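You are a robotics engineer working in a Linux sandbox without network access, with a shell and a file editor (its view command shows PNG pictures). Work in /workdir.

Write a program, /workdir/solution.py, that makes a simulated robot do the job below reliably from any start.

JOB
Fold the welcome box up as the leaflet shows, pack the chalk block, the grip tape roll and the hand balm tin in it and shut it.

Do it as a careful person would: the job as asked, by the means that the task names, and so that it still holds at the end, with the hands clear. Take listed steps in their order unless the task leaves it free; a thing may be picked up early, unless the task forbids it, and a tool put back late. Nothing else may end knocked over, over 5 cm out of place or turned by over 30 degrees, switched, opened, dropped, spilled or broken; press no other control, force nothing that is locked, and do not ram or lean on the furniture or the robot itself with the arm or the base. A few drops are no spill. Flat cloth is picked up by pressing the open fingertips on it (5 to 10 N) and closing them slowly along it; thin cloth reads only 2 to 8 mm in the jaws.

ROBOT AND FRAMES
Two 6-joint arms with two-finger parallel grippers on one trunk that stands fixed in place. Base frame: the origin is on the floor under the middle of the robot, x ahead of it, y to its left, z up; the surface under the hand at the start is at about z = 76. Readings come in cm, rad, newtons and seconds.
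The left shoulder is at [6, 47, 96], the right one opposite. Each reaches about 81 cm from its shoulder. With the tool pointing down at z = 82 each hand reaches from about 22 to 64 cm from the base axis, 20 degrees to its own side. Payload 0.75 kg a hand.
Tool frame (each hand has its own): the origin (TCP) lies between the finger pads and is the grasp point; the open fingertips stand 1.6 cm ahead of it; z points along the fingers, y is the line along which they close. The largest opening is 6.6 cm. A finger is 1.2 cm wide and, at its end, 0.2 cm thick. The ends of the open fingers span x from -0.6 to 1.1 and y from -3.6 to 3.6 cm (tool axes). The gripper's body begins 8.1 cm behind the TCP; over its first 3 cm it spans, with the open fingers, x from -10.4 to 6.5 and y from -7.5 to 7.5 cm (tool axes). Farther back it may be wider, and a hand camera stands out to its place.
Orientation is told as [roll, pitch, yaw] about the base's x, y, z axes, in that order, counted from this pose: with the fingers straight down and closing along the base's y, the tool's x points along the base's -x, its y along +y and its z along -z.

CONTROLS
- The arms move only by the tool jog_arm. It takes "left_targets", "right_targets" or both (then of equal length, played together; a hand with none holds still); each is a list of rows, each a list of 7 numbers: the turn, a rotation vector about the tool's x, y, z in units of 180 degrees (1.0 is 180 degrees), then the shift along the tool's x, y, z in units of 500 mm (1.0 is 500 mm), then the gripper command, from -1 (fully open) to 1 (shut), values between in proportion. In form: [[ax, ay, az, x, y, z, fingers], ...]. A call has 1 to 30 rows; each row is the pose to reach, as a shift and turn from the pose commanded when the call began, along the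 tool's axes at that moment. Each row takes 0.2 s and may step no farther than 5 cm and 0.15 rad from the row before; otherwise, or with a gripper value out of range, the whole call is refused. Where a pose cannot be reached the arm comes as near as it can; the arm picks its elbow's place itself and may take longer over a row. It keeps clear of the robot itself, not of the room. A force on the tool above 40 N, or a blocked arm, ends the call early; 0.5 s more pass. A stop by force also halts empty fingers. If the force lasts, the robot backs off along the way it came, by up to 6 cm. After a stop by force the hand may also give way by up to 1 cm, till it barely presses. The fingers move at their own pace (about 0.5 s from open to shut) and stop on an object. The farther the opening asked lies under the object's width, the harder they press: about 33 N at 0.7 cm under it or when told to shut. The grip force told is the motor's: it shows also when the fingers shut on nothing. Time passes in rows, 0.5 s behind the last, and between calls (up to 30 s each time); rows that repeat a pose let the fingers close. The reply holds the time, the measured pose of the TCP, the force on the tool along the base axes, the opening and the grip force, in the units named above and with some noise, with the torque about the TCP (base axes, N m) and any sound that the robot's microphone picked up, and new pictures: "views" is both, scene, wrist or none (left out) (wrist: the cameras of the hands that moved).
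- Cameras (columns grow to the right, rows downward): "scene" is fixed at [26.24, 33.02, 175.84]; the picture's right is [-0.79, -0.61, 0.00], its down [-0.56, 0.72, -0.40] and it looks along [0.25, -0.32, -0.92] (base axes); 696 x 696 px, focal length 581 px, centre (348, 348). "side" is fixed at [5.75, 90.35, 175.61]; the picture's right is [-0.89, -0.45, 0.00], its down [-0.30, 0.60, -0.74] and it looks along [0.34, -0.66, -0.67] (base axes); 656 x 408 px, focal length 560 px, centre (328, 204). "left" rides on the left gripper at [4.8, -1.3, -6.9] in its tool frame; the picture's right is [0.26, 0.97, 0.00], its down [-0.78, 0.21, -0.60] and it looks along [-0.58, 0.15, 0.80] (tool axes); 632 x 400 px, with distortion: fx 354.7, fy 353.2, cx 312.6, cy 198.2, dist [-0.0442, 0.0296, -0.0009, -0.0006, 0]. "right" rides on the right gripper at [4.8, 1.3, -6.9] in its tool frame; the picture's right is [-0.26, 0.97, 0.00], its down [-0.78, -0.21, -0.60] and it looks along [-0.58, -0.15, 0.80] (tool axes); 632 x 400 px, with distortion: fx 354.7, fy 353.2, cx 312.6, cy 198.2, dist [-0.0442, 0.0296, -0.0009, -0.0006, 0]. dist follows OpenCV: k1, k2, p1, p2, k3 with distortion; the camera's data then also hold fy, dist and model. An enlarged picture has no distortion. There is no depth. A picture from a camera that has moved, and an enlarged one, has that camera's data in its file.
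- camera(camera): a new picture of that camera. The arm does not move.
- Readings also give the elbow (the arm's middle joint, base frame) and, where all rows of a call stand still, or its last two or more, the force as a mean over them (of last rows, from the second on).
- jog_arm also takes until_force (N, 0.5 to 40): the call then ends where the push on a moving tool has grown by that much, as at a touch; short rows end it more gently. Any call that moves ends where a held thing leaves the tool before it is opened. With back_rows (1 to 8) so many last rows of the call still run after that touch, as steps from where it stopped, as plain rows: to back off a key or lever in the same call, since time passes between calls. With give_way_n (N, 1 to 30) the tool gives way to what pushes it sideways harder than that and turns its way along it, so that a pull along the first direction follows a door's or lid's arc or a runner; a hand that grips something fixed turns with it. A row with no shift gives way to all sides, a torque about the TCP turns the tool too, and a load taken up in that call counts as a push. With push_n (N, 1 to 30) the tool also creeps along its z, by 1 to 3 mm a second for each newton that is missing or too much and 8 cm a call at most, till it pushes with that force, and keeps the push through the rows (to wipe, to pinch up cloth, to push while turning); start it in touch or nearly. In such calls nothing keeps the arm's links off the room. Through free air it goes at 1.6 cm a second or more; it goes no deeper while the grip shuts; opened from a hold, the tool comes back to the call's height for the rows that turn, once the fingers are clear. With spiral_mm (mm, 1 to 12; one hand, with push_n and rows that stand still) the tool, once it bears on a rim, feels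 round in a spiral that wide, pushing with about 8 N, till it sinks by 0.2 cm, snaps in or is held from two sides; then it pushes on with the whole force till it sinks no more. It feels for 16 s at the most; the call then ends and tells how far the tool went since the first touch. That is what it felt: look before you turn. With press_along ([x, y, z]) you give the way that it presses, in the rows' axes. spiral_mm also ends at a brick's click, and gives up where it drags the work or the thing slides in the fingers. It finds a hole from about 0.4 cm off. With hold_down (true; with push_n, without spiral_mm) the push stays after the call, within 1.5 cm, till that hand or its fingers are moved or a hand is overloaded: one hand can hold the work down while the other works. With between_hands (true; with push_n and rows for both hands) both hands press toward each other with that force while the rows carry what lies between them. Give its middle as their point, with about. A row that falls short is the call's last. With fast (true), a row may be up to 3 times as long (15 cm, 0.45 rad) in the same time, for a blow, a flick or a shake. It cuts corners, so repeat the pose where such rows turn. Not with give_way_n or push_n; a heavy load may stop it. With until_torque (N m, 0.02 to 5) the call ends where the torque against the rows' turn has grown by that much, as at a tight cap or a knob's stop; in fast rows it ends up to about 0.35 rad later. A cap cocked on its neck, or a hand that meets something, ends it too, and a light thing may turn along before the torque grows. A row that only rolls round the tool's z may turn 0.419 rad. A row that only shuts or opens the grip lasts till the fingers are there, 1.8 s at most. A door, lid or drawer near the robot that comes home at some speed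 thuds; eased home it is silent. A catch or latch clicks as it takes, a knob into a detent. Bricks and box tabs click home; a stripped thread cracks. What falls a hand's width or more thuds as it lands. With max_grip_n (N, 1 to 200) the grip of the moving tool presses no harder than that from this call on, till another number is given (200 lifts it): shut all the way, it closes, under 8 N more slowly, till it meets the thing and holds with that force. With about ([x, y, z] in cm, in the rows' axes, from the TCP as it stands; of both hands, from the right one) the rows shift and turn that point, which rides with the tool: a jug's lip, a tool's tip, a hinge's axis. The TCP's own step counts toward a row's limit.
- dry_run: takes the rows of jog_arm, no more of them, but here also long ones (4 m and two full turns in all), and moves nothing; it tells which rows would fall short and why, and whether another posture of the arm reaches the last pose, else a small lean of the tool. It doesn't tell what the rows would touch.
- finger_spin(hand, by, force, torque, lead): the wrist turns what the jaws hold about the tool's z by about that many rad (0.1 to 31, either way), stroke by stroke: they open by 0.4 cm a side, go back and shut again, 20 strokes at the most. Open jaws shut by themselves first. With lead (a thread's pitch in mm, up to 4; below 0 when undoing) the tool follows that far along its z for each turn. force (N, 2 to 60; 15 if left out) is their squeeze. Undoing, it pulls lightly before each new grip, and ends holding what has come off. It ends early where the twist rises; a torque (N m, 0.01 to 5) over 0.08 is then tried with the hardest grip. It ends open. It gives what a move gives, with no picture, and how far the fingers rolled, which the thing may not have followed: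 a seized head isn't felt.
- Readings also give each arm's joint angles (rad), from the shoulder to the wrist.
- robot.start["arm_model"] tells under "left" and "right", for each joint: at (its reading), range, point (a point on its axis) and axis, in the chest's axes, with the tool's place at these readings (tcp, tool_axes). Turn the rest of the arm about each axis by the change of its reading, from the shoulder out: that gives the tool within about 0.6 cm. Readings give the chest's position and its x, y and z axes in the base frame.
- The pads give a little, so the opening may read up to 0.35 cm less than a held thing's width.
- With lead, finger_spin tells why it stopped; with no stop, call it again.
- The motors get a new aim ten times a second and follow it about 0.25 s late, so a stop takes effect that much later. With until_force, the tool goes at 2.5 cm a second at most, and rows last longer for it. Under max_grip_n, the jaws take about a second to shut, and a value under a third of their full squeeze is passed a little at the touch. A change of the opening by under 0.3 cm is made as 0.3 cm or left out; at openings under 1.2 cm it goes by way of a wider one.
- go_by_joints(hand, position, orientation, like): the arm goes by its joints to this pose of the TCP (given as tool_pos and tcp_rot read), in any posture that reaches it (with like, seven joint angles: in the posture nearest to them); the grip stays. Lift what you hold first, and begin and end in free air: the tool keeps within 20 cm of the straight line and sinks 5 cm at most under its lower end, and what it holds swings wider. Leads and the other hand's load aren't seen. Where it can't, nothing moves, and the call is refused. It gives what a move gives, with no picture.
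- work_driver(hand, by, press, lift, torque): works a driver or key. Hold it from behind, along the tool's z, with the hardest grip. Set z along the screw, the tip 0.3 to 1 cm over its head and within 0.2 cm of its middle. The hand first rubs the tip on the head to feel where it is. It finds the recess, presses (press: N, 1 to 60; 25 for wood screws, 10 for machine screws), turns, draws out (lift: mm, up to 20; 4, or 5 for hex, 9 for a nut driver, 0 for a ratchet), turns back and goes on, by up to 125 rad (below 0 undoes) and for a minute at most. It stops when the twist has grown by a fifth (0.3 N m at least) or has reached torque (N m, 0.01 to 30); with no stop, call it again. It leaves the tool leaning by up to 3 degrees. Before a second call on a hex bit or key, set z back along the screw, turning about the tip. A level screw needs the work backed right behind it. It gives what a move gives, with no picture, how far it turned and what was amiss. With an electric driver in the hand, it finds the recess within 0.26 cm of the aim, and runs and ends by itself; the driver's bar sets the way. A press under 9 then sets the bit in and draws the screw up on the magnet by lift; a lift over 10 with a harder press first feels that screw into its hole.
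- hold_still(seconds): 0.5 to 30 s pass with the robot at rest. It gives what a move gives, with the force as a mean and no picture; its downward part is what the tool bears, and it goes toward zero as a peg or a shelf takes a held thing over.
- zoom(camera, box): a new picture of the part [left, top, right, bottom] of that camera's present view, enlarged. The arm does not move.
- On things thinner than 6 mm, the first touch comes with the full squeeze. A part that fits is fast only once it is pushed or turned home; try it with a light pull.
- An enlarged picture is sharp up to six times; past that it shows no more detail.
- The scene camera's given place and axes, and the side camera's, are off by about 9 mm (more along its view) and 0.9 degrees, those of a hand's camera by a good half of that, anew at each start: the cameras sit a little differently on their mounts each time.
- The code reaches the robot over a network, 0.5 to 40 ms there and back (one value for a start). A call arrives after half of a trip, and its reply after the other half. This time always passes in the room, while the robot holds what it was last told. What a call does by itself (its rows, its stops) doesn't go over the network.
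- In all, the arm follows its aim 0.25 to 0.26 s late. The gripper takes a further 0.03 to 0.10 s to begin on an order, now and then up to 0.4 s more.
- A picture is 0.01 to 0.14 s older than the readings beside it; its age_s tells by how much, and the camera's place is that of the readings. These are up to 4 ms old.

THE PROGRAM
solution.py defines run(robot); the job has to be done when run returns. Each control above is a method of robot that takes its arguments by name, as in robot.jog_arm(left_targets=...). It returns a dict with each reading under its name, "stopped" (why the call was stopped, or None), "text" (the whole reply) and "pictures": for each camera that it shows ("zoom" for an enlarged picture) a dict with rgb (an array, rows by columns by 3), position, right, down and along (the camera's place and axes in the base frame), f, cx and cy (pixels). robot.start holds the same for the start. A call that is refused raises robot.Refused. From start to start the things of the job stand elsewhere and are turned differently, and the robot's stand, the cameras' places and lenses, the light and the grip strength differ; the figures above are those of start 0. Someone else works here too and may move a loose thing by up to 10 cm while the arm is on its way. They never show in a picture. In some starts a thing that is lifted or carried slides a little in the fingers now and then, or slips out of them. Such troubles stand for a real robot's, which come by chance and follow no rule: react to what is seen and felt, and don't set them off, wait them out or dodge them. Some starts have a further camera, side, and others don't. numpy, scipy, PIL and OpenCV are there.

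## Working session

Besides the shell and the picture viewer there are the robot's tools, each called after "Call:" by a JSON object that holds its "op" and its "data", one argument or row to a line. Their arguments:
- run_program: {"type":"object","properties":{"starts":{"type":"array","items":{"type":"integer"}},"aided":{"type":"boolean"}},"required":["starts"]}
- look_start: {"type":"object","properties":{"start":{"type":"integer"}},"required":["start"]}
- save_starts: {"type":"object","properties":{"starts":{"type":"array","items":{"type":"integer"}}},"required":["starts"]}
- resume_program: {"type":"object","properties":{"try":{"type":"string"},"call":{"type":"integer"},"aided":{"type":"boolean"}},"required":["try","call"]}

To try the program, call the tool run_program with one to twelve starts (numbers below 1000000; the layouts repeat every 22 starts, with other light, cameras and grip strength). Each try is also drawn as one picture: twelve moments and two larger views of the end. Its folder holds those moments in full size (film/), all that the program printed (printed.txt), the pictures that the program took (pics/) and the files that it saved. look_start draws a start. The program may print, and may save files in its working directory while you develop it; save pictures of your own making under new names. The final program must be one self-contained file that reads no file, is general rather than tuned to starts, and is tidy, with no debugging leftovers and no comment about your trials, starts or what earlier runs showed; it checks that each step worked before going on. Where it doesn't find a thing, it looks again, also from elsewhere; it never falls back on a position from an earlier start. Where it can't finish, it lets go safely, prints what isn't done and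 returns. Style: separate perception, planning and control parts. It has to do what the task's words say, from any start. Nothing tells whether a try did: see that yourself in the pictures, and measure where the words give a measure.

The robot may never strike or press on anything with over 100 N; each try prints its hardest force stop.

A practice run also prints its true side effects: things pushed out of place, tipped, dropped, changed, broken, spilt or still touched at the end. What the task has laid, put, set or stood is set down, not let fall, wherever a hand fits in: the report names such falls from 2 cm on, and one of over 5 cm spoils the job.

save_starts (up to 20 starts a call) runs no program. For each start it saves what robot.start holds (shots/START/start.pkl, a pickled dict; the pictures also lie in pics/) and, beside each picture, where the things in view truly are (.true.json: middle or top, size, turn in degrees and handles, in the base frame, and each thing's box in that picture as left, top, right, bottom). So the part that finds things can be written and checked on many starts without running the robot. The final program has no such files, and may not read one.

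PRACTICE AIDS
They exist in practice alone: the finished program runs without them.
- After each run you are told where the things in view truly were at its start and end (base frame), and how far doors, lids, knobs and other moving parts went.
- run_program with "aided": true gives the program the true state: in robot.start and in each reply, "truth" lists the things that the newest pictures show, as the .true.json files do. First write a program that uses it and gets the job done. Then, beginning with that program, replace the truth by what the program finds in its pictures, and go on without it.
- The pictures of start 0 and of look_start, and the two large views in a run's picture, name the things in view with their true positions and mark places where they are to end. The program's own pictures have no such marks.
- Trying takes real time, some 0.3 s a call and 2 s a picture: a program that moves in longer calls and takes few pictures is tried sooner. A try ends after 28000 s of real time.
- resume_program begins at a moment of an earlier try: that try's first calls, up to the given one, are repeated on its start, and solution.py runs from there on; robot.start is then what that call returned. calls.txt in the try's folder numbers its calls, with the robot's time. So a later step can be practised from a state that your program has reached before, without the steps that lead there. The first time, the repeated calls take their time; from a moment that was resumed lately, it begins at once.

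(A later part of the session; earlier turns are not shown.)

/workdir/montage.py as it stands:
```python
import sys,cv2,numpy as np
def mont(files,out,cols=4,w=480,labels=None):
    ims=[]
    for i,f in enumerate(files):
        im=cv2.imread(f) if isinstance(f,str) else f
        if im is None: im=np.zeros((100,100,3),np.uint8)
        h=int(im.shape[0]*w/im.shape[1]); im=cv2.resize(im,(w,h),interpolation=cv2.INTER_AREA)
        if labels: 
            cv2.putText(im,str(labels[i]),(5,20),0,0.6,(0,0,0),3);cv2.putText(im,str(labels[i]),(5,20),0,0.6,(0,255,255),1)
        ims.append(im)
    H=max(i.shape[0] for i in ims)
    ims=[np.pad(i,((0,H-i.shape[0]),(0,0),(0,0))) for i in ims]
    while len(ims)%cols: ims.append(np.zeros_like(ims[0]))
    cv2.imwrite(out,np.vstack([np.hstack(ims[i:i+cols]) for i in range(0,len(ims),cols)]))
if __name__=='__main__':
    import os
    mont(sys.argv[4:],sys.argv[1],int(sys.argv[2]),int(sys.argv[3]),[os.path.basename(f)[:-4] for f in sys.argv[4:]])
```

View /workdir/v/a.png

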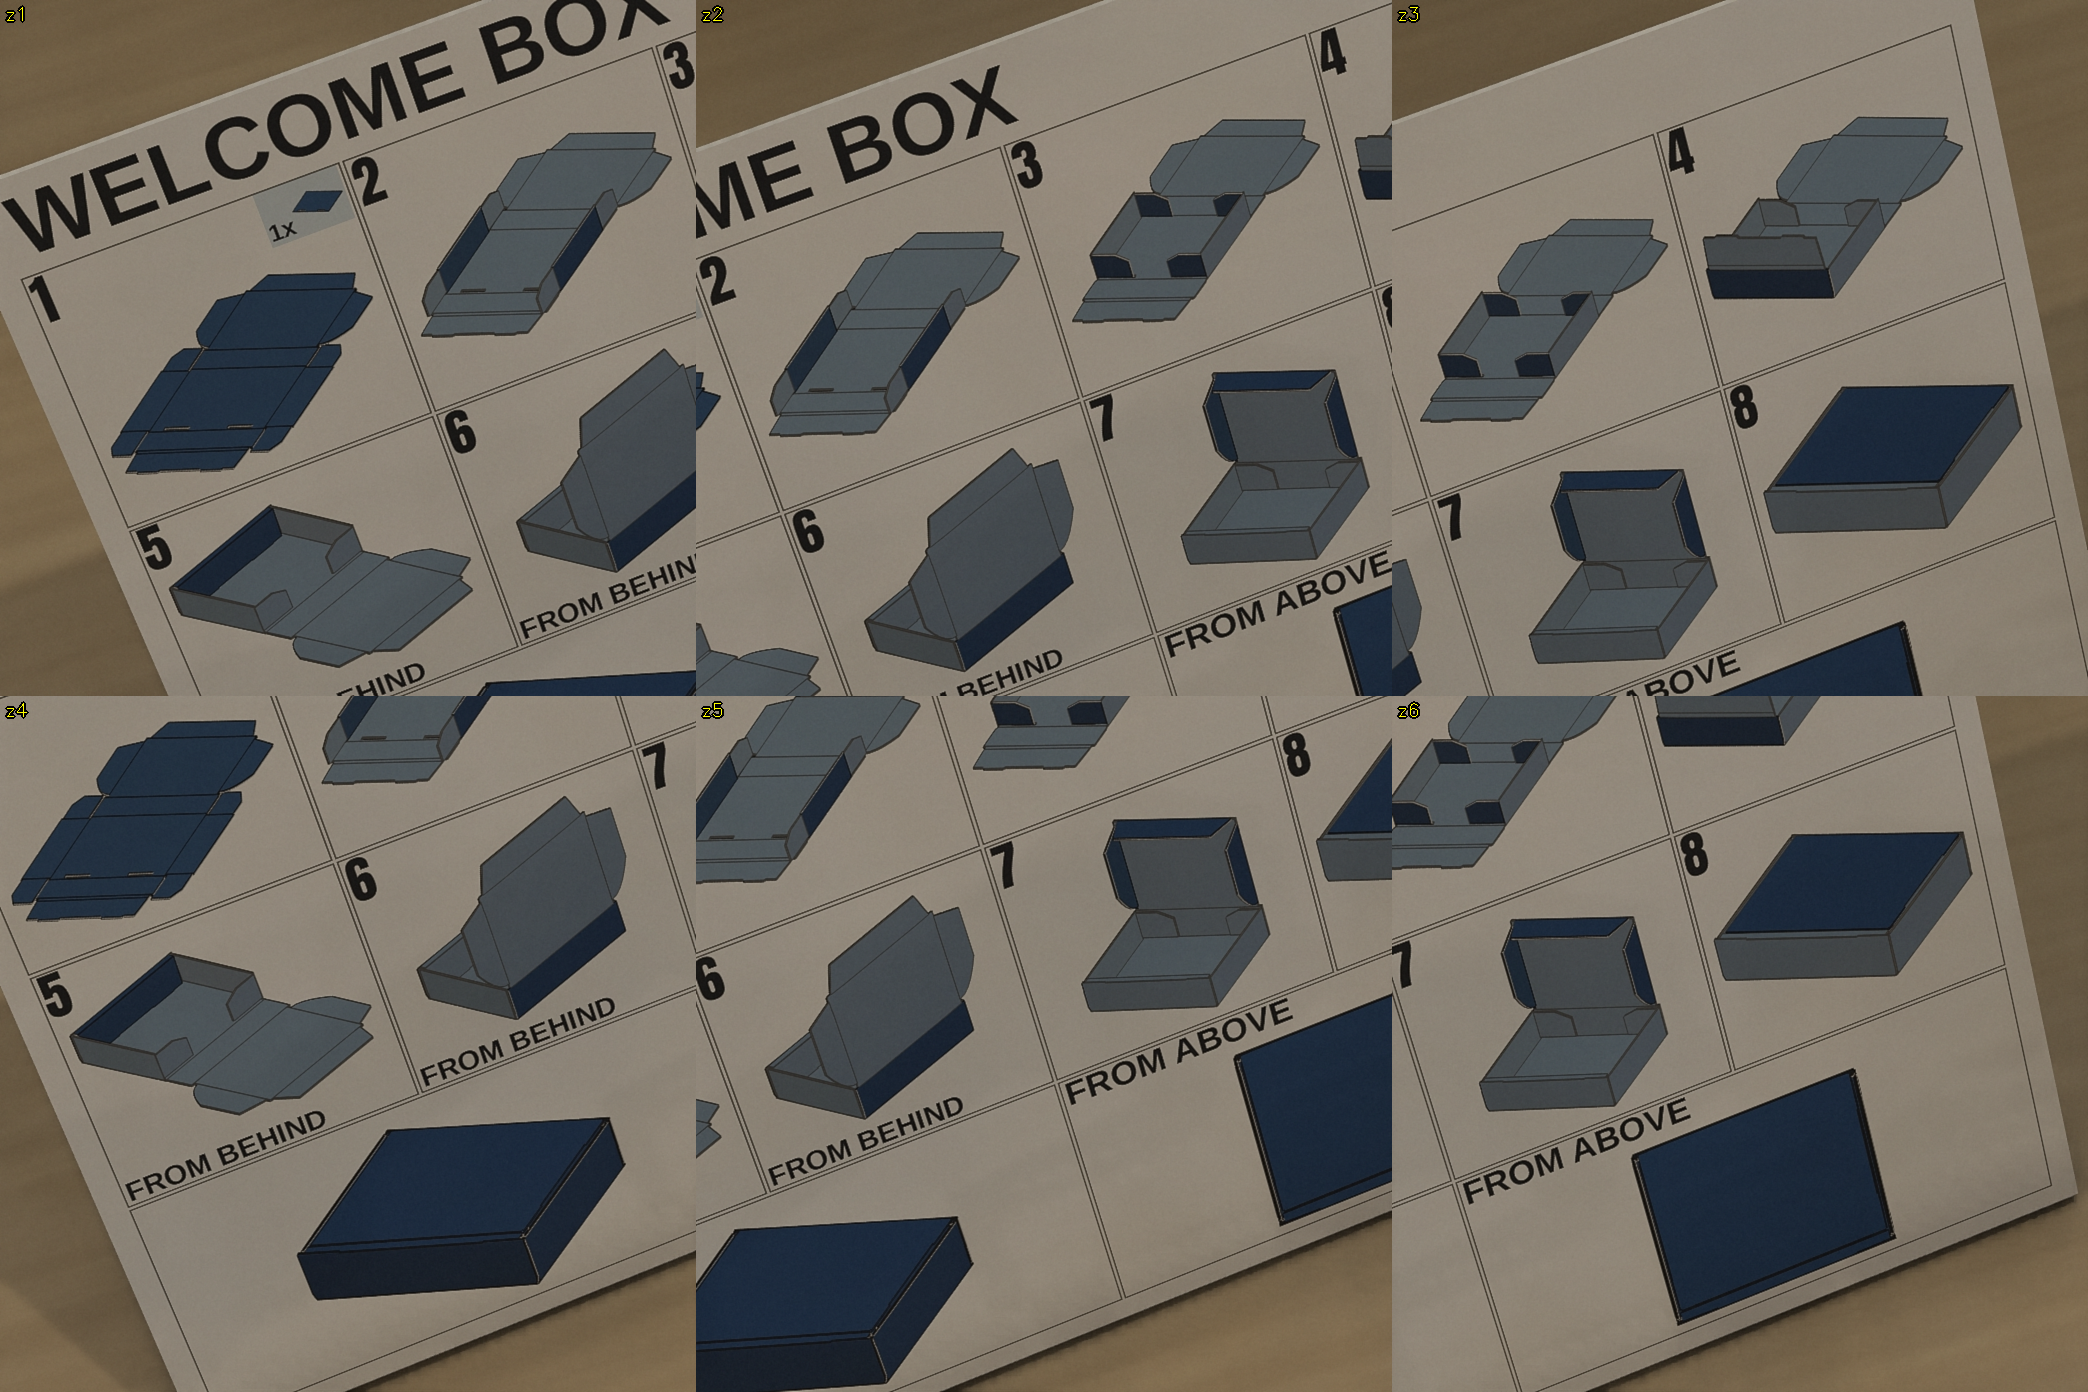

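```bash
cd /workdir && python3 - <<'E'
import json,glob,numpy as np,collections
acc=collections.defaultdict(list)
for i in range(22):
    T={}
    for f in glob.glob(f'shots/{i}/pics/*.true.json'):
        for t in json.load(open(f))['things']: T.setdefault(t['name'],t)
    b=T['welcome box']; c=np.array(b['centre']); 
    a=np.radians(b['yaw'])
    l=np.array(T['welcome box left side']['centre']) if 'welcome box left side' in T else None
    R=np.array([[np.cos(a),-np.sin(a),0],[np.sin(a),np.cos(a),0],[0,0,1]])
    for n,t in T.items():
        if n.startswith('welcome box '):
            for k in ['centre','pivot','top']:
                if k in t: acc[n,k].append(R.T@(np.array(t[k])-c))
            if 'handles' in t: acc[n,'h'].append(R.T@(np.array(t['handles'][0])-c))
            if 'axis' in t: acc[n,'axis'].append(R.T@(np.array(t['axis'])))
            if 'shut_open' in t: acc[n,'so'].append(t['shut_open'])
for k in sorted(acc): print(k,len(acc[k]),np.mean(acc[k],0).round(2))
E
cat > solution.py <<'E'
import numpy as np, cv2, json, pickle
def run(robot):
    out=[]
    for i,b in enumerate([[260,320,600,560],[265,325,405,465],[265,400,405,540],[370,330,510,470],[370,410,510,550],[455,355,595,495],[455,420,595,560]]):
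        r=robot.zoom(camera='scene',box=b)
        out.append(r['pictures']['zoom'])
    pickle.dump(out,open('z.pkl','wb'))
E
```

```text
('welcome box back wall', 'axis') 22 [ 1. -0.  0.]
('welcome box back wall', 'centre') 22 [0.02 9.33 0.  ]
('welcome box back wall', 'pivot') 22 [0.02 7.16 0.  ]
('welcome box back wall', 'so') 22 [90.  0.]
('welcome box front wall', 'axis') 22 [-1.  0.  0.]
('welcome box front wall', 'centre') 22 [-0.01 -9.34  0.  ]
('welcome box front wall', 'pivot') 22 [-0.   -7.16  0.  ]
('welcome box front wall', 'so') 22 [90.  0.]
('welcome box inner wall', 'axis') 20 [-1.  0.  0.]
('welcome box inner wall', 'centre') 20 [ -0.02 -14.25   0.  ]
('welcome box inner wall', 'h') 20 [ -0.02 -15.57   0.  ]
('welcome box inner wall', 'pivot') 20 [ -0.02 -12.14   0.  ]
('welcome box inner wall', 'so') 20 [90.  0.]
('welcome box inside', 'top') 22 [-0.    0.17  0.2 ]
('welcome box left back ear', 'axis') 22 [ 1. -0.  0.]
('welcome box left back ear', 'centre') 22 [-10.78   9.27   0.  ]
('welcome box left back ear', 'h') 22 [-9.89 11.07  0.  ]
('welcome box left back ear', 'pivot') 22 [-10.86   6.83   0.  ]
('welcome box left back ear', 'so') 22 [90.  0.]
('welcome box left front ear', 'axis') 22 [-1.  0.  0.]
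('welcome box left front ear', 'centre') 22 [-10.81  -9.52   0.  ]
('welcome box left front ear', 'h') 22 [ -9.91 -11.62   0.  ]
('welcome box left front ear', 'pivot') 22 [-10.87  -6.81   0.  ]
('welcome box left front ear', 'so') 22 [90.  0.]
('welcome box left lid wing', 'axis') 11 [-0.  1.  0.]
('welcome box left lid wing', 'centre') 11 [-9.8  18.39  0.  ]
('welcome box left lid wing', 'h') 11 [-10.9   19.34   0.  ]
('welcome box left lid wing', 'pivot') 11 [-8.22 18.14  0.  ]
('welcome box left lid wing', 'so') 11 [90.  0.]
('welcome box left side', 'axis') 22 [0. 1. 0.]
('welcome box left side', 'centre') 22 [-1.081e+01  1.000e-02  0.000e+00]
('welcome box left side', 'pivot') 22 [-8.64  0.    0.  ]
('welcome box left side', 'so') 22 [90.  0.]
('welcome box lid', 'axis') 6 [1. 0. 0.]
('welcome box lid', 'centre') 6 [-0.03 18.11  0.  ]
('welcome box lid', 'pivot') 6 [-0.02 11.47  0.  ]
('welcome box lid', 'so') 6 [90.  0.]
('welcome box right back ear', 'axis') 4 [ 1. -0.  0.]
('welcome box right back ear', 'centre') 4 [10.83  9.19  0.  ]
('welcome box right back ear', 'h') 4 [10.42 10.98  0.  ]
('welcome box right back ear', 'pivot') 4 [10.9   6.77  0.  ]
('welcome box right back ear', 'so') 4 [90.  0.]
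('welcome box right front ear', 'axis') 15 [-1.  0.  0.]
('welcome box right front ear', 'centre') 15 [10.79 -9.55  0.  ]
('welcome box right front ear', 'h') 15 [ 10.35 -11.64   0.  ]
('welcome box right front ear', 'pivot') 15 [10.87 -6.85  0.  ]
('welcome box right front ear', 'so') 15 [90.  0.]
('welcome box right side', 'axis') 14 [-0. -1.  0.]
('welcome box right side', 'centre') 14 [10.81 -0.02  0.  ]
('welcome box right side', 'pivot') 14 [ 8.66 -0.01  0.  ]
('welcome box right side', 'so') 14 [90.  0.]
('welcome box wall top', 'axis') 22 [-1.  0.  0.]
('welcome box wall top', 'centre') 22 [-1.000e-02 -1.182e+01  0.000e+00]
('welcome box wall top', 'pivot') 22 [ -0.02 -11.46   0.  ]
('welcome box wall top', 'so') 22 [90.  0.]
```

Call:
{"op": "run_program", "data": {
  "starts": [14]
}}

```text
start 14: the program ran to its end; ended at 0 s after 7 calls; force stops 0; side effects: none; picture: runs/004_start14/film.png
truly, at the start (base frame, cm): welcome box middle [43.1, 10.0, 76.1], turned 15.0 degrees; chalk block middle [31.9, -15.8, 78.3], turned 9.0 degrees; welcome box inside top [43.0, 10.2, 76.3], turned 15.0 degrees; grip tape roll middle [40.8, -15.0, 78.1], turned 5.0 degrees; hand balm tin middle [49.8, -14.3, 78.1], turned 5.0 degrees; goods board middle [40.8, -15.0, 76.4], turned 5.0 degrees; welcome box left side middle [32.6, 7.2, 76.1], turned to -0.0 degrees (shut 90.0, open 0.0); welcome box left back ear middle [30.3, 16.2, 76.1], turned to 0.0 degrees (shut 90.0, open 0.0); welcome box left front ear middle [35.1, -2.0, 76.1], turned to -0.0 degrees (shut 90.0, open 0.0); welcome box inner wall middle [46.7, -3.8, 76.1], turned to 0.0 degrees (shut 90.0, open 0.0); welcome box left lid wing middle [28.9, 25.3, 76.1], turned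 to 0.0 degrees (shut 90.0, open 0.0); welcome box back wall middle [40.7, 19.0, 76.1], turned to -0.0 degrees (shut 90.0, open 0.0); welcome box wall top middle [46.1, -1.4, 76.1], turned to 0.0 degrees (shut 90.0, open 0.0); welcome box front wall middle [45.5, 1.0, 76.1], turned to -0.0 degrees (shut 90.0, open 0.0); table box left latch middle [58.7, -32.7, 87.9], turned to 148.0 degrees (shut 0.0, open 150.0); welcome box lid middle [38.4, 27.5, 76.1], turned to -0.0 degrees (shut 90.0, open 0.0)
truly, at the end (base frame, cm): welcome box middle [43.1, 10.0, 76.1], turned 15.0 degrees; chalk block middle [31.9, -15.8, 78.3], turned 9.0 degrees; welcome box inside top [43.0, 10.2, 76.3], turned 15.0 degrees; grip tape roll middle [40.8, -15.0, 78.1], turned 5.0 degrees; hand balm tin middle [49.8, -14.3, 78.1], turned 5.0 degrees; goods board middle [40.8, -15.0, 76.4], turned 5.0 degrees; welcome box left side middle [32.6, 7.2, 76.1], turned to -0.0 degrees (shut 90.0, open 0.0); welcome box left back ear middle [30.3, 16.2, 76.1], turned to 0.0 degrees (shut 90.0, open 0.0); welcome box left front ear middle [35.1, -2.0, 76.1], turned to -0.0 degrees (shut 90.0, open 0.0); welcome box inner wall middle [46.7, -3.8, 76.1], turned to 0.0 degrees (shut 90.0, open 0.0); welcome box left lid wing middle [28.9, 25.3, 76.1], turned to 0.0 degrees (shut 90.0, open 0.0); welcome box back wall middle [40.7, 19.0, 76.1], turned to -0.0 degrees (shut 90.0, open 0.0); welcome box wall top middle [46.1, -1.4, 76.1], turned to 0.0 degrees (shut 90.0, open 0.0); welcome box front wall middle [45.5, 1.0, 76.1], turned to -0.0 degrees (shut 90.0, open 0.0); table box left latch middle [58.7, -32.7, 87.9], turned to 148.0 degrees (shut 0.0, open 150.0); welcome box lid middle [38.4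, 27.5, 76.1], turned to -0.0 degrees (shut 90.0, open 0.0)
truly, parts that move: welcome box left side turns from 90 (shut) to 0 (open) degrees: -0 at the start, -0 to -0 on the way, -0 at the end; welcome box left back ear turns from 90 (shut) to 0 (open) degrees: 0 at the start, 0 to 0 on the way, 0 at the end; welcome box left front ear turns from 90 (shut) to 0 (open) degrees: -0 at the start, -0 to -0 on the way, -0 at the end; welcome box inner wall turns from 90 (shut) to 0 (open) degrees: 0 at the start, 0 to 0 on the way, 0 at the end; welcome box left lid wing turns from 90 (shut) to 0 (open) degrees: 0 at the start, 0 to 0 on the way, 0 at the end; welcome box back wall turns from 90 (shut) to 0 (open) degrees: -0 at the start, -0 to -0 on the way, -0 at the end; welcome box wall top turns from 90 (shut) to 0 (open) degrees: 0 at the start, 0 to 0 on the way, 0 at the end; welcome box front wall turns from 90 (shut) to 0 (open) degrees: -0 at the start, -0 to -0 on the way, -0 at the end
```

```bash
cd /workdir && cat > rect.py <<'E'
import pickle,numpy as np,cv2
Z=pickle.load(open('runs/004_start14/z.pkl','rb'))
def proj(p,X):
    d=X-p['position']; z=d@p['along']
    return np.stack([p['f']*(d@p['right'])/z+p['cx'],p['f']*(d@p['down'])/z+p['cy']],-1)
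S=40
def mosaic(c,a,sc=1):
    R=np.array([[np.cos(a),-np.sin(a),0],[np.sin(a),np.cos(a),0],[0,0,1]])
    xs=np.arange(-16,16,1/S); ys=np.arange(31,-19,-1/S)
    X,Y=np.meshgrid(xs,ys); P=np.stack([X*sc,Y*sc,0*X],-1)@R.T+c
    out=np.zeros(X.shape+(3,),np.uint8)
    for p in Z:
        uv=proj(p,P).astype(np.float32); im=cv2.remap(p['rgb'],uv[...,0]-.5,uv[...,1]-.5,cv2.INTER_LINEAR)
        h,w=p['rgb'].shape[:2]; m=(uv[...,0]>2)&(uv[...,0]<w-2)&(uv[...,1]>2)&(uv[...,1]<h-2)
        out[m]=im[m]
    return out
if __name__=='__main__':
    out=mosaic(np.array([43.1,10,76.3]),np.radians(15))
    cv2.imwrite('v/rect.png',out[:,:,::-1])
E
python3 rect.py
```

```text
(no output)
```

View /workdir/v/rect.png

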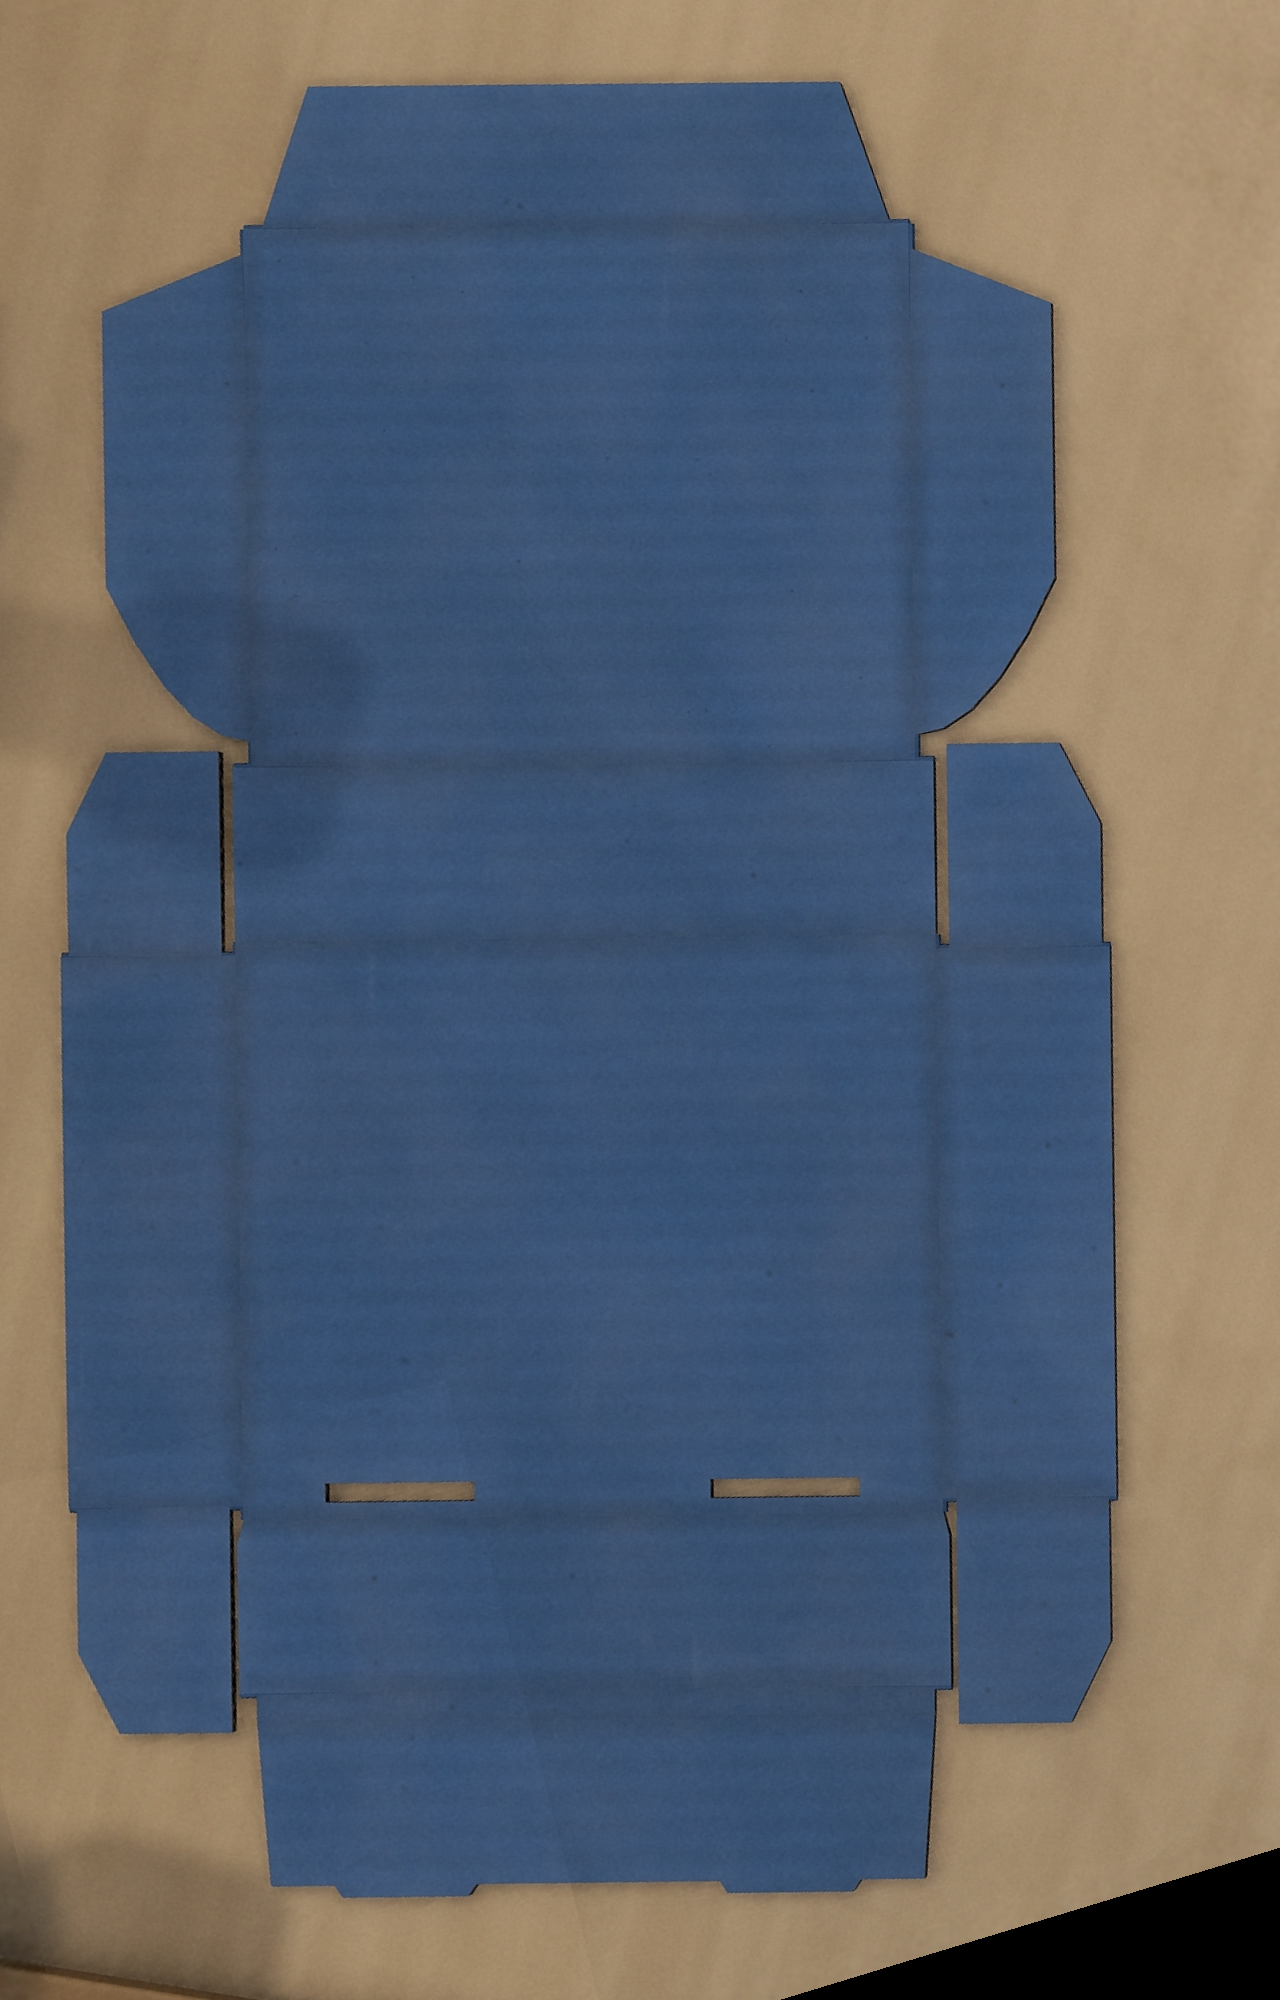

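```bash
cd /workdir && python3 - <<'E'
import numpy as np
P={'tuck top':((308,87),(840,82)),'tuck bot':((264,225),(889,219)),'lid front':((241,227),(913,222)),'wing fh':((241,258),(914,251)),'wing fo':((102,311),(1051,303)),'wing bo':((107,588),(1055,579)),
'w1':((137,643),(1028,634)),'w2':((165,686),(1000,679)),'w3':((193,715),(974,709)),'w4':((222,735),(945,729)),'w5':((248,742),(919,734)),'bw top':((234,765),(933,757)),'be1':((107,753),(1060,742)),'be2':((219,751),(947,744)),'be3':((67,834),(1101,823)),'be4':((70,953),(1102,942)),
's1':((62,953),(1110,942)),'s2':((70,1511),(1117,1499)),'fe1':((77,1513),(1109,1501)),'fe2':((79,1653),(1111,1640)),'fe3':((121,1733),(1072,1721)),'fe4':((232,1731),(959,1722)),'fw':((240,1696),(951,1689)),'iw1':((257,1697),(936,1690)),'iw2':((272,1886),(926,1877)),
't1':((335,1886),(861,1879)),'t2':((343,1897),(855,1890)),'t3':((470,1895),(728,1892)),'t4':((477,1884),(721,1881)),'sl1':((326,1484),(859,1478)),'sl2':((475,1500),(711,1497))}
o=(np.mean(P['s1'],0)+np.mean(P['s2'],0))/2
ex=np.sum([np.subtract(b,a) for a,b in P.values()],0).astype(float); ex/=np.linalg.norm(ex); ey=np.array([ex[1],-ex[0]])
s=np.linalg.norm(np.subtract(*P['s1']))/25.94
for k,(a,b) in P.items():
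    print(k,[np.round([(np.array(p)-o)@ex/s,(np.array(p)-o)@ey/s],2).tolist() for p in (a,b)])
E
```

```text
tuck top [[-6.67, 28.27], [6.5, 28.25]]
tuck bot [[-7.8, 24.87], [7.67, 24.85]]
lid front [[-8.37, 24.82], [8.27, 24.77]]
wing fh [[-8.38, 24.06], [8.28, 24.05]]
wing fo [[-11.83, 22.78], [11.66, 22.73]]
wing bo [[-11.78, 15.92], [11.69, 15.9]]
w1 [[-11.05, 14.55], [11.0, 14.54]]
w2 [[-10.37, 13.48], [10.3, 13.44]]
w3 [[-9.68, 12.76], [9.65, 12.7]]
w4 [[-8.97, 12.26], [8.92, 12.21]]
w5 [[-8.33, 12.08], [8.28, 12.1]]
bw top [[-8.68, 11.51], [8.62, 11.52]]
be1 [[-11.82, 11.84], [11.77, 11.86]]
be2 [[-9.05, 11.86], [8.97, 11.84]]
be3 [[-12.83, 9.85], [12.76, 9.84]]
be4 [[-12.79, 6.9], [12.75, 6.9]]
s1 [[-12.99, 6.9], [12.95, 6.9]]
s2 [[-12.94, -6.91], [12.98, -6.89]]
fe1 [[-12.77, -6.96], [12.78, -6.94]]
fe2 [[-12.75, -10.43], [12.79, -10.38]]
fe3 [[-11.74, -12.42], [11.8, -12.37]]
fe4 [[-8.99, -12.4], [9.01, -12.37]]
fw [[-8.78, -11.53], [8.82, -11.55]]
iw1 [[-8.36, -11.56], [8.45, -11.57]]
iw2 [[-8.04, -16.24], [8.15, -16.19]]
t1 [[-6.48, -16.26], [6.54, -16.23]]
t2 [[-6.28, -16.54], [6.39, -16.5]]
t3 [[-3.14, -16.52], [3.25, -16.51]]
t4 [[-2.96, -16.25], [3.08, -16.24]]
sl1 [[-6.6, -6.31], [6.6, -6.3]]
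sl2 [[-2.91, -6.74], [2.93, -6.73]]
```

```bash
cd /workdir
cat > lib0.py <<'E'
import numpy as np, cv2, json, pickle, math
from scipy.spatial.transform import Rotation as Rot
R0=np.diag([-1.,1,-1])
def rv(v): return Rot.from_rotvec(v).as_matrix()
def lg(R): return Rot.from_matrix(R).as_rotvec()
def Rz(d): return rv([0,0,np.radians(d)])
def unit(v): v=np.asarray(v,float); return v/np.linalg.norm(v)
def frame(z,y):
    z=unit(z); y=np.asarray(y,float); y=unit(y-z*(y@z)); return np.column_stack([np.cross(y,z),y,z])
def sv(n,p): cv2.imwrite(n+'.png',np.ascontiguousarray(p['rgb'][:,:,::-1]))
def proj(p,X):
    d=np.asarray(X)-p['position']; z=d@p['along']
    return np.stack([p['f']*(d@p['right'])/z+p['cx'],p['f']*(d@p['down'])/z+p['cy']],-1)
class Bot:
    def __init__(s,robot):
        s.r=robot; s.last=robot.start; s.cams=dict(robot.start.get('pictures',{})); s.n=0
        s.cmd={h:s.pose(h) for h in ('left','right')}
        s.g={h:1-2*min(s.last[h+'_grip_width'],6.6)/6.6 for h in ('left','right')}
        for h in s.g:
            if s.g[h]>0.95: s.g[h]=1.
    def pose(s,h):
        return np.array(s.last[h+'_tool_pos'],float), Rot.from_euler('xyz',s.last[h+'_tcp_rot']).as_matrix()@R0
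    def path(s,h,wps,v=3.,w=0.14):
        p,R=s.cmd[h]; g=s.g[h]; out=[]
        for wp in wps:
            q=np.array(wp[0],float) if wp[0] is not None else p; Q=wp[1] if len(wp)>1 and wp[1] is not None else R
            if len(wp)>2 and wp[2] is not None: g=wp[2]
            d=lg(R.T@Q); n=max(1,math.ceil(np.linalg.norm(q-p)/v),math.ceil(np.linalg.norm(d)/w))
            for i in range(1,n+1): out.append((p+(q-p)*i/n,R@rv(d*i/n),g))
            p,R=q,Q
        return out
    def play(s,paths,**kw):
        n=max(len(v) for v in paths.values())
        paths={h:v+[v[-1]]*(n-len(v)) for h,v in paths.items()}
        for i in range(0,n,30):
            a={}
            for h,v in paths.items():
                p,R=s.cmd[h]
                a[h+'_targets']=[[*(lg(R.T@Q)/np.pi),*(R.T@(q-p)/50),float(g)] for q,Q,g in v[i:i+30]]
                a[h+'_targets']=[[float(x) for x in r] for r in a[h+'_targets']]
            k=dict(kw)
            if i+30<n: k.pop('views',None)
            s.last=s.r.jog_arm(**a,**k)
            for h,v in paths.items():
                q,Q,g=v[i:i+30][-1]; s.g[h]=g
                s.cmd[h]=s.pose(h) if s.last['stopped'] else (q,Q)
            if s.last['stopped']: print('STOP',s.last['stopped']); break
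        return s.last
    def go(s,h,*wps,v=3.,**kw): return s.play({h:s.path(h,wps,v)},**kw)
    def show(s,h,tag=''):
        p,R=s.pose(h); c,C=s.cmd[h]; L=s.last
        print(tag,h[0],'t%.1f'%L['t'],'p',p.round(2),'off',(p-c).round(2),'rot',np.degrees(lg(R@C.T)).round(1),'F',L[h+'_wrist_force'],'w',L[h+'_grip_width'],L[h+'_gripper_force'])
    def zoom(s,cam,X,rad,name=None):
        c=s.cams[cam]; u=proj(c,X); k=c['f']*rad/np.linalg.norm(np.asarray(X)-c['position']); H,W=c['rgb'].shape[:2]
        kx=k*max(1,W/H)
        r=s.r.zoom(camera=cam,box=[int(max(0,u[0]-kx)),int(max(0,u[1]-k)),int(min(W,u[0]+kx)),int(min(H,u[1]+k))])
        if name: sv(name,r['pictures']['zoom'])
        return r
def angles(r):
    return {t['name'][12:]:t['now'] for t in r.get('truth',[]) if 'now' in t and t['name'].startswith('welcome')}
def boxpose(r):
    for t in r['truth']:
        if t['name']=='welcome box': return np.array(t['centre']),t['yaw'],t['tilt']
E
cat > mk.sh <<'E'
#!/bin/bash
# mk.sh lib exp -> solution.py
cat "$@" > solution.py
E
chmod +x mk.sh
cat > e.py <<'E'
def run(robot):
    b=Bot(robot)
    print(robot.dry_run(left_targets=[[0,0,0,0,0,0.1,-1]])['text'])
    r=b.go('left',([40,30,95],R0),views='wrist'); print(r['text']); b.show('left'); print(r.keys())
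    sv('h_open',r['pictures']['left'])
    for i,(y,g) in enumerate([(0,-1),(90,-1),(90,1),(0,1)]):
        R=rv([0,0,0])@Rz(y)@R0
        R=frame([-0.35,0.9,-0.3],[0.9,0.35,0.0]) if 0 else frame([0.95,0.0,-0.3],[0,1,0])@Rz(y)
        r=b.go('left',([48,30,105],R,g),([48,30,105],R,g),([48,30,105],R,g),views='wrist'); b.show('left')
        sv('h%d'%i,r['pictures']['left'])
        p,R=b.pose('left')
        b.zoom('scene',p-5*R[:,2],13,'g%d'%i)
    b.go('left',([40,30,95],R0,1))
    for p in ([40,30,85],[45,20,85],[35,20,85],[35,20,82],[35,20,85],[35,21,85],[35,21.3,85],[35,21.6,85],[35,21.3,85],[35,21,85],[35,20,85]):
        b.go('left',(p,R0,1)); b.show('left')
    r=b.go('left',([28,35,80],R0,1)); b.show('left')
    for z in [79,78.5,78,77.5,77,76.5,76,75.5,76,76.5,77,77.5,78,78.5,79]:
        b.go('left',([28,35,z],R0,1)); b.show('left',z)
    r=b.go('left',([28,35,76],R0,1),v=0.4,until_force=5); print(r['text']); b.show('left')
    r=b.go('left',(None,None,1)); b.show('left')
    r=b.go('left',(b.cmd['left'][0]+[0,0,5],None,1)); b.show('left')
E
./mk.sh lib0.py e.py
```

```text
(no output)
```

Call:
{"op": "run_program", "data": {
  "starts": [14],
  "aided": true
}}

```text
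start 14: the program ran to its end; ended at 44 s after 41 calls; force stops 5, the hardest at 62 N; side effects: none; picture: runs/005_start14/film.png
truly, at the start (base frame, cm): welcome box middle [43.1, 10.0, 76.1], turned 15.0 degrees; chalk block middle [31.9, -15.8, 78.3], turned 9.0 degrees; welcome box inside top [43.0, 10.2, 76.3], turned 15.0 degrees; grip tape roll middle [40.8, -15.0, 78.1], turned 5.0 degrees; hand balm tin middle [49.8, -14.3, 78.1], turned 5.0 degrees; goods board middle [40.8, -15.0, 76.4], turned 5.0 degrees; welcome box left side middle [32.6, 7.2, 76.1], turned to -0.0 degrees (shut 90.0, open 0.0); welcome box left back ear middle [30.3, 16.2, 76.1], turned to 0.0 degrees (shut 90.0, open 0.0); welcome box left front ear middle [35.1, -2.0, 76.1], turned to -0.0 degrees (shut 90.0, open 0.0); welcome box inner wall middle [46.7, -3.8, 76.1], turned to 0.0 degrees (shut 90.0, open 0.0); welcome box left lid wing middle [28.9, 25.3, 76.1], turned to 0.0 degrees (shut 90.0, open 0.0); welcome box back wall middle [40.7, 19.0, 76.1], turned to -0.0 degrees (shut 90.0, open 0.0); welcome box wall top middle [46.1, -1.4, 76.1], turned to 0.0 degrees (shut 90.0, open 0.0); welcome box front wall middle [45.5, 1.0, 76.1], turned to -0.0 degrees (shut 90.0, open 0.0); table box left latch middle [58.7, -32.7, 87.9], turned to 148.0 degrees (shut 0.0, open 150.0); welcome box lid middle [38.4, 27.5, 76.1], turned to -0.0 degrees (shut 90.0, open 0.0)
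truly, at the end (base frame, cm): welcome box middle [43.1, 10.0, 76.1], turned 15.0 degrees; chalk block middle [31.9, -15.8, 78.3], turned 9.0 degrees; welcome box inside top [43.0, 10.2, 76.3], turned 15.0 degrees; grip tape roll middle [40.8, -15.0, 78.1], turned 5.0 degrees; hand balm tin middle [49.8, -14.3, 78.1], turned 5.0 degrees; welcome box lid flap middle [36.3, 35.6, 76.1], turned to 0.0 degrees (shut 90.0, open 0.0); welcome box left lid wing middle [28.9, 25.3, 76.1], turned to 0.0 degrees (shut 90.0, open 0.0); welcome box lid middle [38.4, 27.5, 76.1], turned to -0.0 degrees (shut 90.0, open 0.0); welcome box left back ear middle [30.3, 16.2, 76.1], turned to 0.0 degrees (shut 90.0, open 0.0); welcome box right lid wing middle [47.9, 30.3, 76.1], turned to 0.0 degrees (shut 90.0, open 0.0); welcome box back wall middle [40.7, 19.0, 76.1], turned to -0.0 degrees (shut 90.0, open 0.0); welcome box right back ear middle [51.1, 21.7, 76.1], turned to 0.0 degrees (shut 90.0, open 0.0); welcome box left side middle [32.6, 7.2, 76.1], turned to -0.0 degrees (shut 90.0, open 0.0); goods board middle [40.8, -15.0, 76.4], turned 5.0 degrees; welcome box left front ear middle [35.1, -2.0, 76.1], turned to -0.0 degrees (shut 90.0, open 0.0); welcome box inner wall middle [46.7, -3.8, 76.1], turned to 0.0 degrees (shut 90.0, open 0.0)
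truly, parts that move: welcome box left side turns from 90 (shut) to 0 (open) degrees: -0 at the start, -0 to -0 on the way, -0 at the end; welcome box left back ear turns from 90 (shut) to 0 (open) degrees: 0 at the start, 0 to 0 on the way, 0 at the end; welcome box left front ear turns from 90 (shut) to 0 (open) degrees: -0 at the start, -0 to -0 on the way, -0 at the end; welcome box inner wall turns from 90 (shut) to 0 (open) degrees: 0 at the start, 0 to 0 on the way, 0 at the end; welcome box left lid wing turns from 90 (shut) to 0 (open) degrees: 0 at the start, 0 to 0 on the way, 0 at the end; welcome box back wall turns from 90 (shut) to 0 (open) degrees: -0 at the start, -0 to -0 on the way, -0 at the end; welcome box wall top turns from 90 (shut) to 0 (open) degrees: 0 at the start, 0 to 0 on the way, 0 at the end; welcome box front wall turns from 90 (shut) to 0 (open) degrees: -0 at the start, -0 to -0 on the way, -0 at the end
0. 0.] F [-3.5, 2.0, 7.6] w 0.0 0.0
STOP stopped in row 1 (left hand): the force on the tool passed its limit at 48 N (the readings are from after the stop); the commanded pose is now the measured one
76 l t36.2 p [28.3  34.71 77.66] off [0. 0. 0.] rot [0. 0. 0.] F [-4.0, -0.9, 8.0] w 0.0 0.1
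STOP stopped in row 1 (left hand): the force on the tool passed its limit at 41 N (the readings are from after the stop); the commanded pose is now the measured one
76.5 l t37.3 p [28.32 34.72 77.66] off [0. 0. 0.] rot [0. 0. 0.] F [-2.4, 1.5, 6.0] w 0.0 0.0
77 l t38.1 p [28.32 34.73 77.65] off [ 0.32 -0.27  0.65] rot [-0.7 -1.   0.1] F [-7.4, 1.9, 23.4] w 0.0 0.1
77.5 l t38.8 p [28.3  34.74 77.66] off [ 0.3  -0.26  0.16] rot [-0.6 -0.9  0.2] F [-1.1, 0.5, 4.4] w 0.03 0.4
78 l t39.6 p [27.91 35.02 77.68] off [-0.09  0.02 -0.32] rot [0.2 0.3 0.2] F [1.1, -1.6, -5.8] w 0.0 0.0
78.5 l t40.3 p [27.75 35.12 78.  ] off [-0.25  0.12 -0.5 ] rot [0.4 0.8 0.2] F [2.1, -1.1, -9.6] w 0.0 0.1
79 l t41.0 p [27.68 35.16 78.51] off [-0.32  0.16 -0.49] rot [0.5 0.8 0.2] F [1.3, -0.9, -9.5] w 0.0 0.1
STOP stopped in row 4 (left hand): the force on the tool changed by as much as was asked; the commanded pose now lies on the row's line, as far along as the tool got
t: 42.4
left_tool_pos: [27.97, 35.02, 78.33]
left_tcp_rot: [0.002, 0.002, 0.004]
left_wrist_force: [0.3, -1.0, -4.4]
left_moment: [-0.15, -0.27, 0.07]
left_grip_width: 0.0
left_gripper_force: 0.1
left_joint angles: [0.499, 0.162, 0.0, 2.48, 0.0, 0.503, 0.501]
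left_elbow: [15.39, 41.89, 124.58]
right_tool_pos: [32.1, -15.08, 105.62]
right_tcp_rot: [-0.005, 0.007, 0.002]
right_wrist_force: [-0.6, -0.3, 0.0]
right_moment: [0.02, -0.03, -0.04]
right_grip_width: 6.6
right_gripper_force: 0.0
right_joint angles: [0.885, 0.187, 0.0, 1.344, 0.002, 1.62, 0.883]
right_elbow: [13.2, -38.2, 124.4]
left joints allow a turn about the tool's z of: [3.491, -2.443]
chest position: [0.0, 0.0, 96.01]
chest axes: [[1.0, 0.0, 0.0], [0.0, 1.0, 0.0], [0.0, 0.0, 1.0]]
stops so far: 5, the hardest at 62 N
stopped in row 4 (left hand): the force on the tool changed by as much as was asked; the commanded pose now lies on the row's line, as far along as the tool got
 l t42.4 p [27.97 35.02 78.33] off [0. 0. 0.] rot [0. 0. 0.] F [0.3, -1.0, -4.4] w 0.0 0.1
 l t43.1 p [27.97 35.02 78.34] off [0.   0.   0.01] rot [0. 0. 0.] F [0.9, -0.9, -3.8] w 0.0 0.1
 l t44.1 p [27.61 35.29 82.83] off [-0.36  0.27 -0.5 ] rot [ 0.5  0.8 -0.1] F [-1.7, 0.1, -8.1] w 0.0 0.1
```

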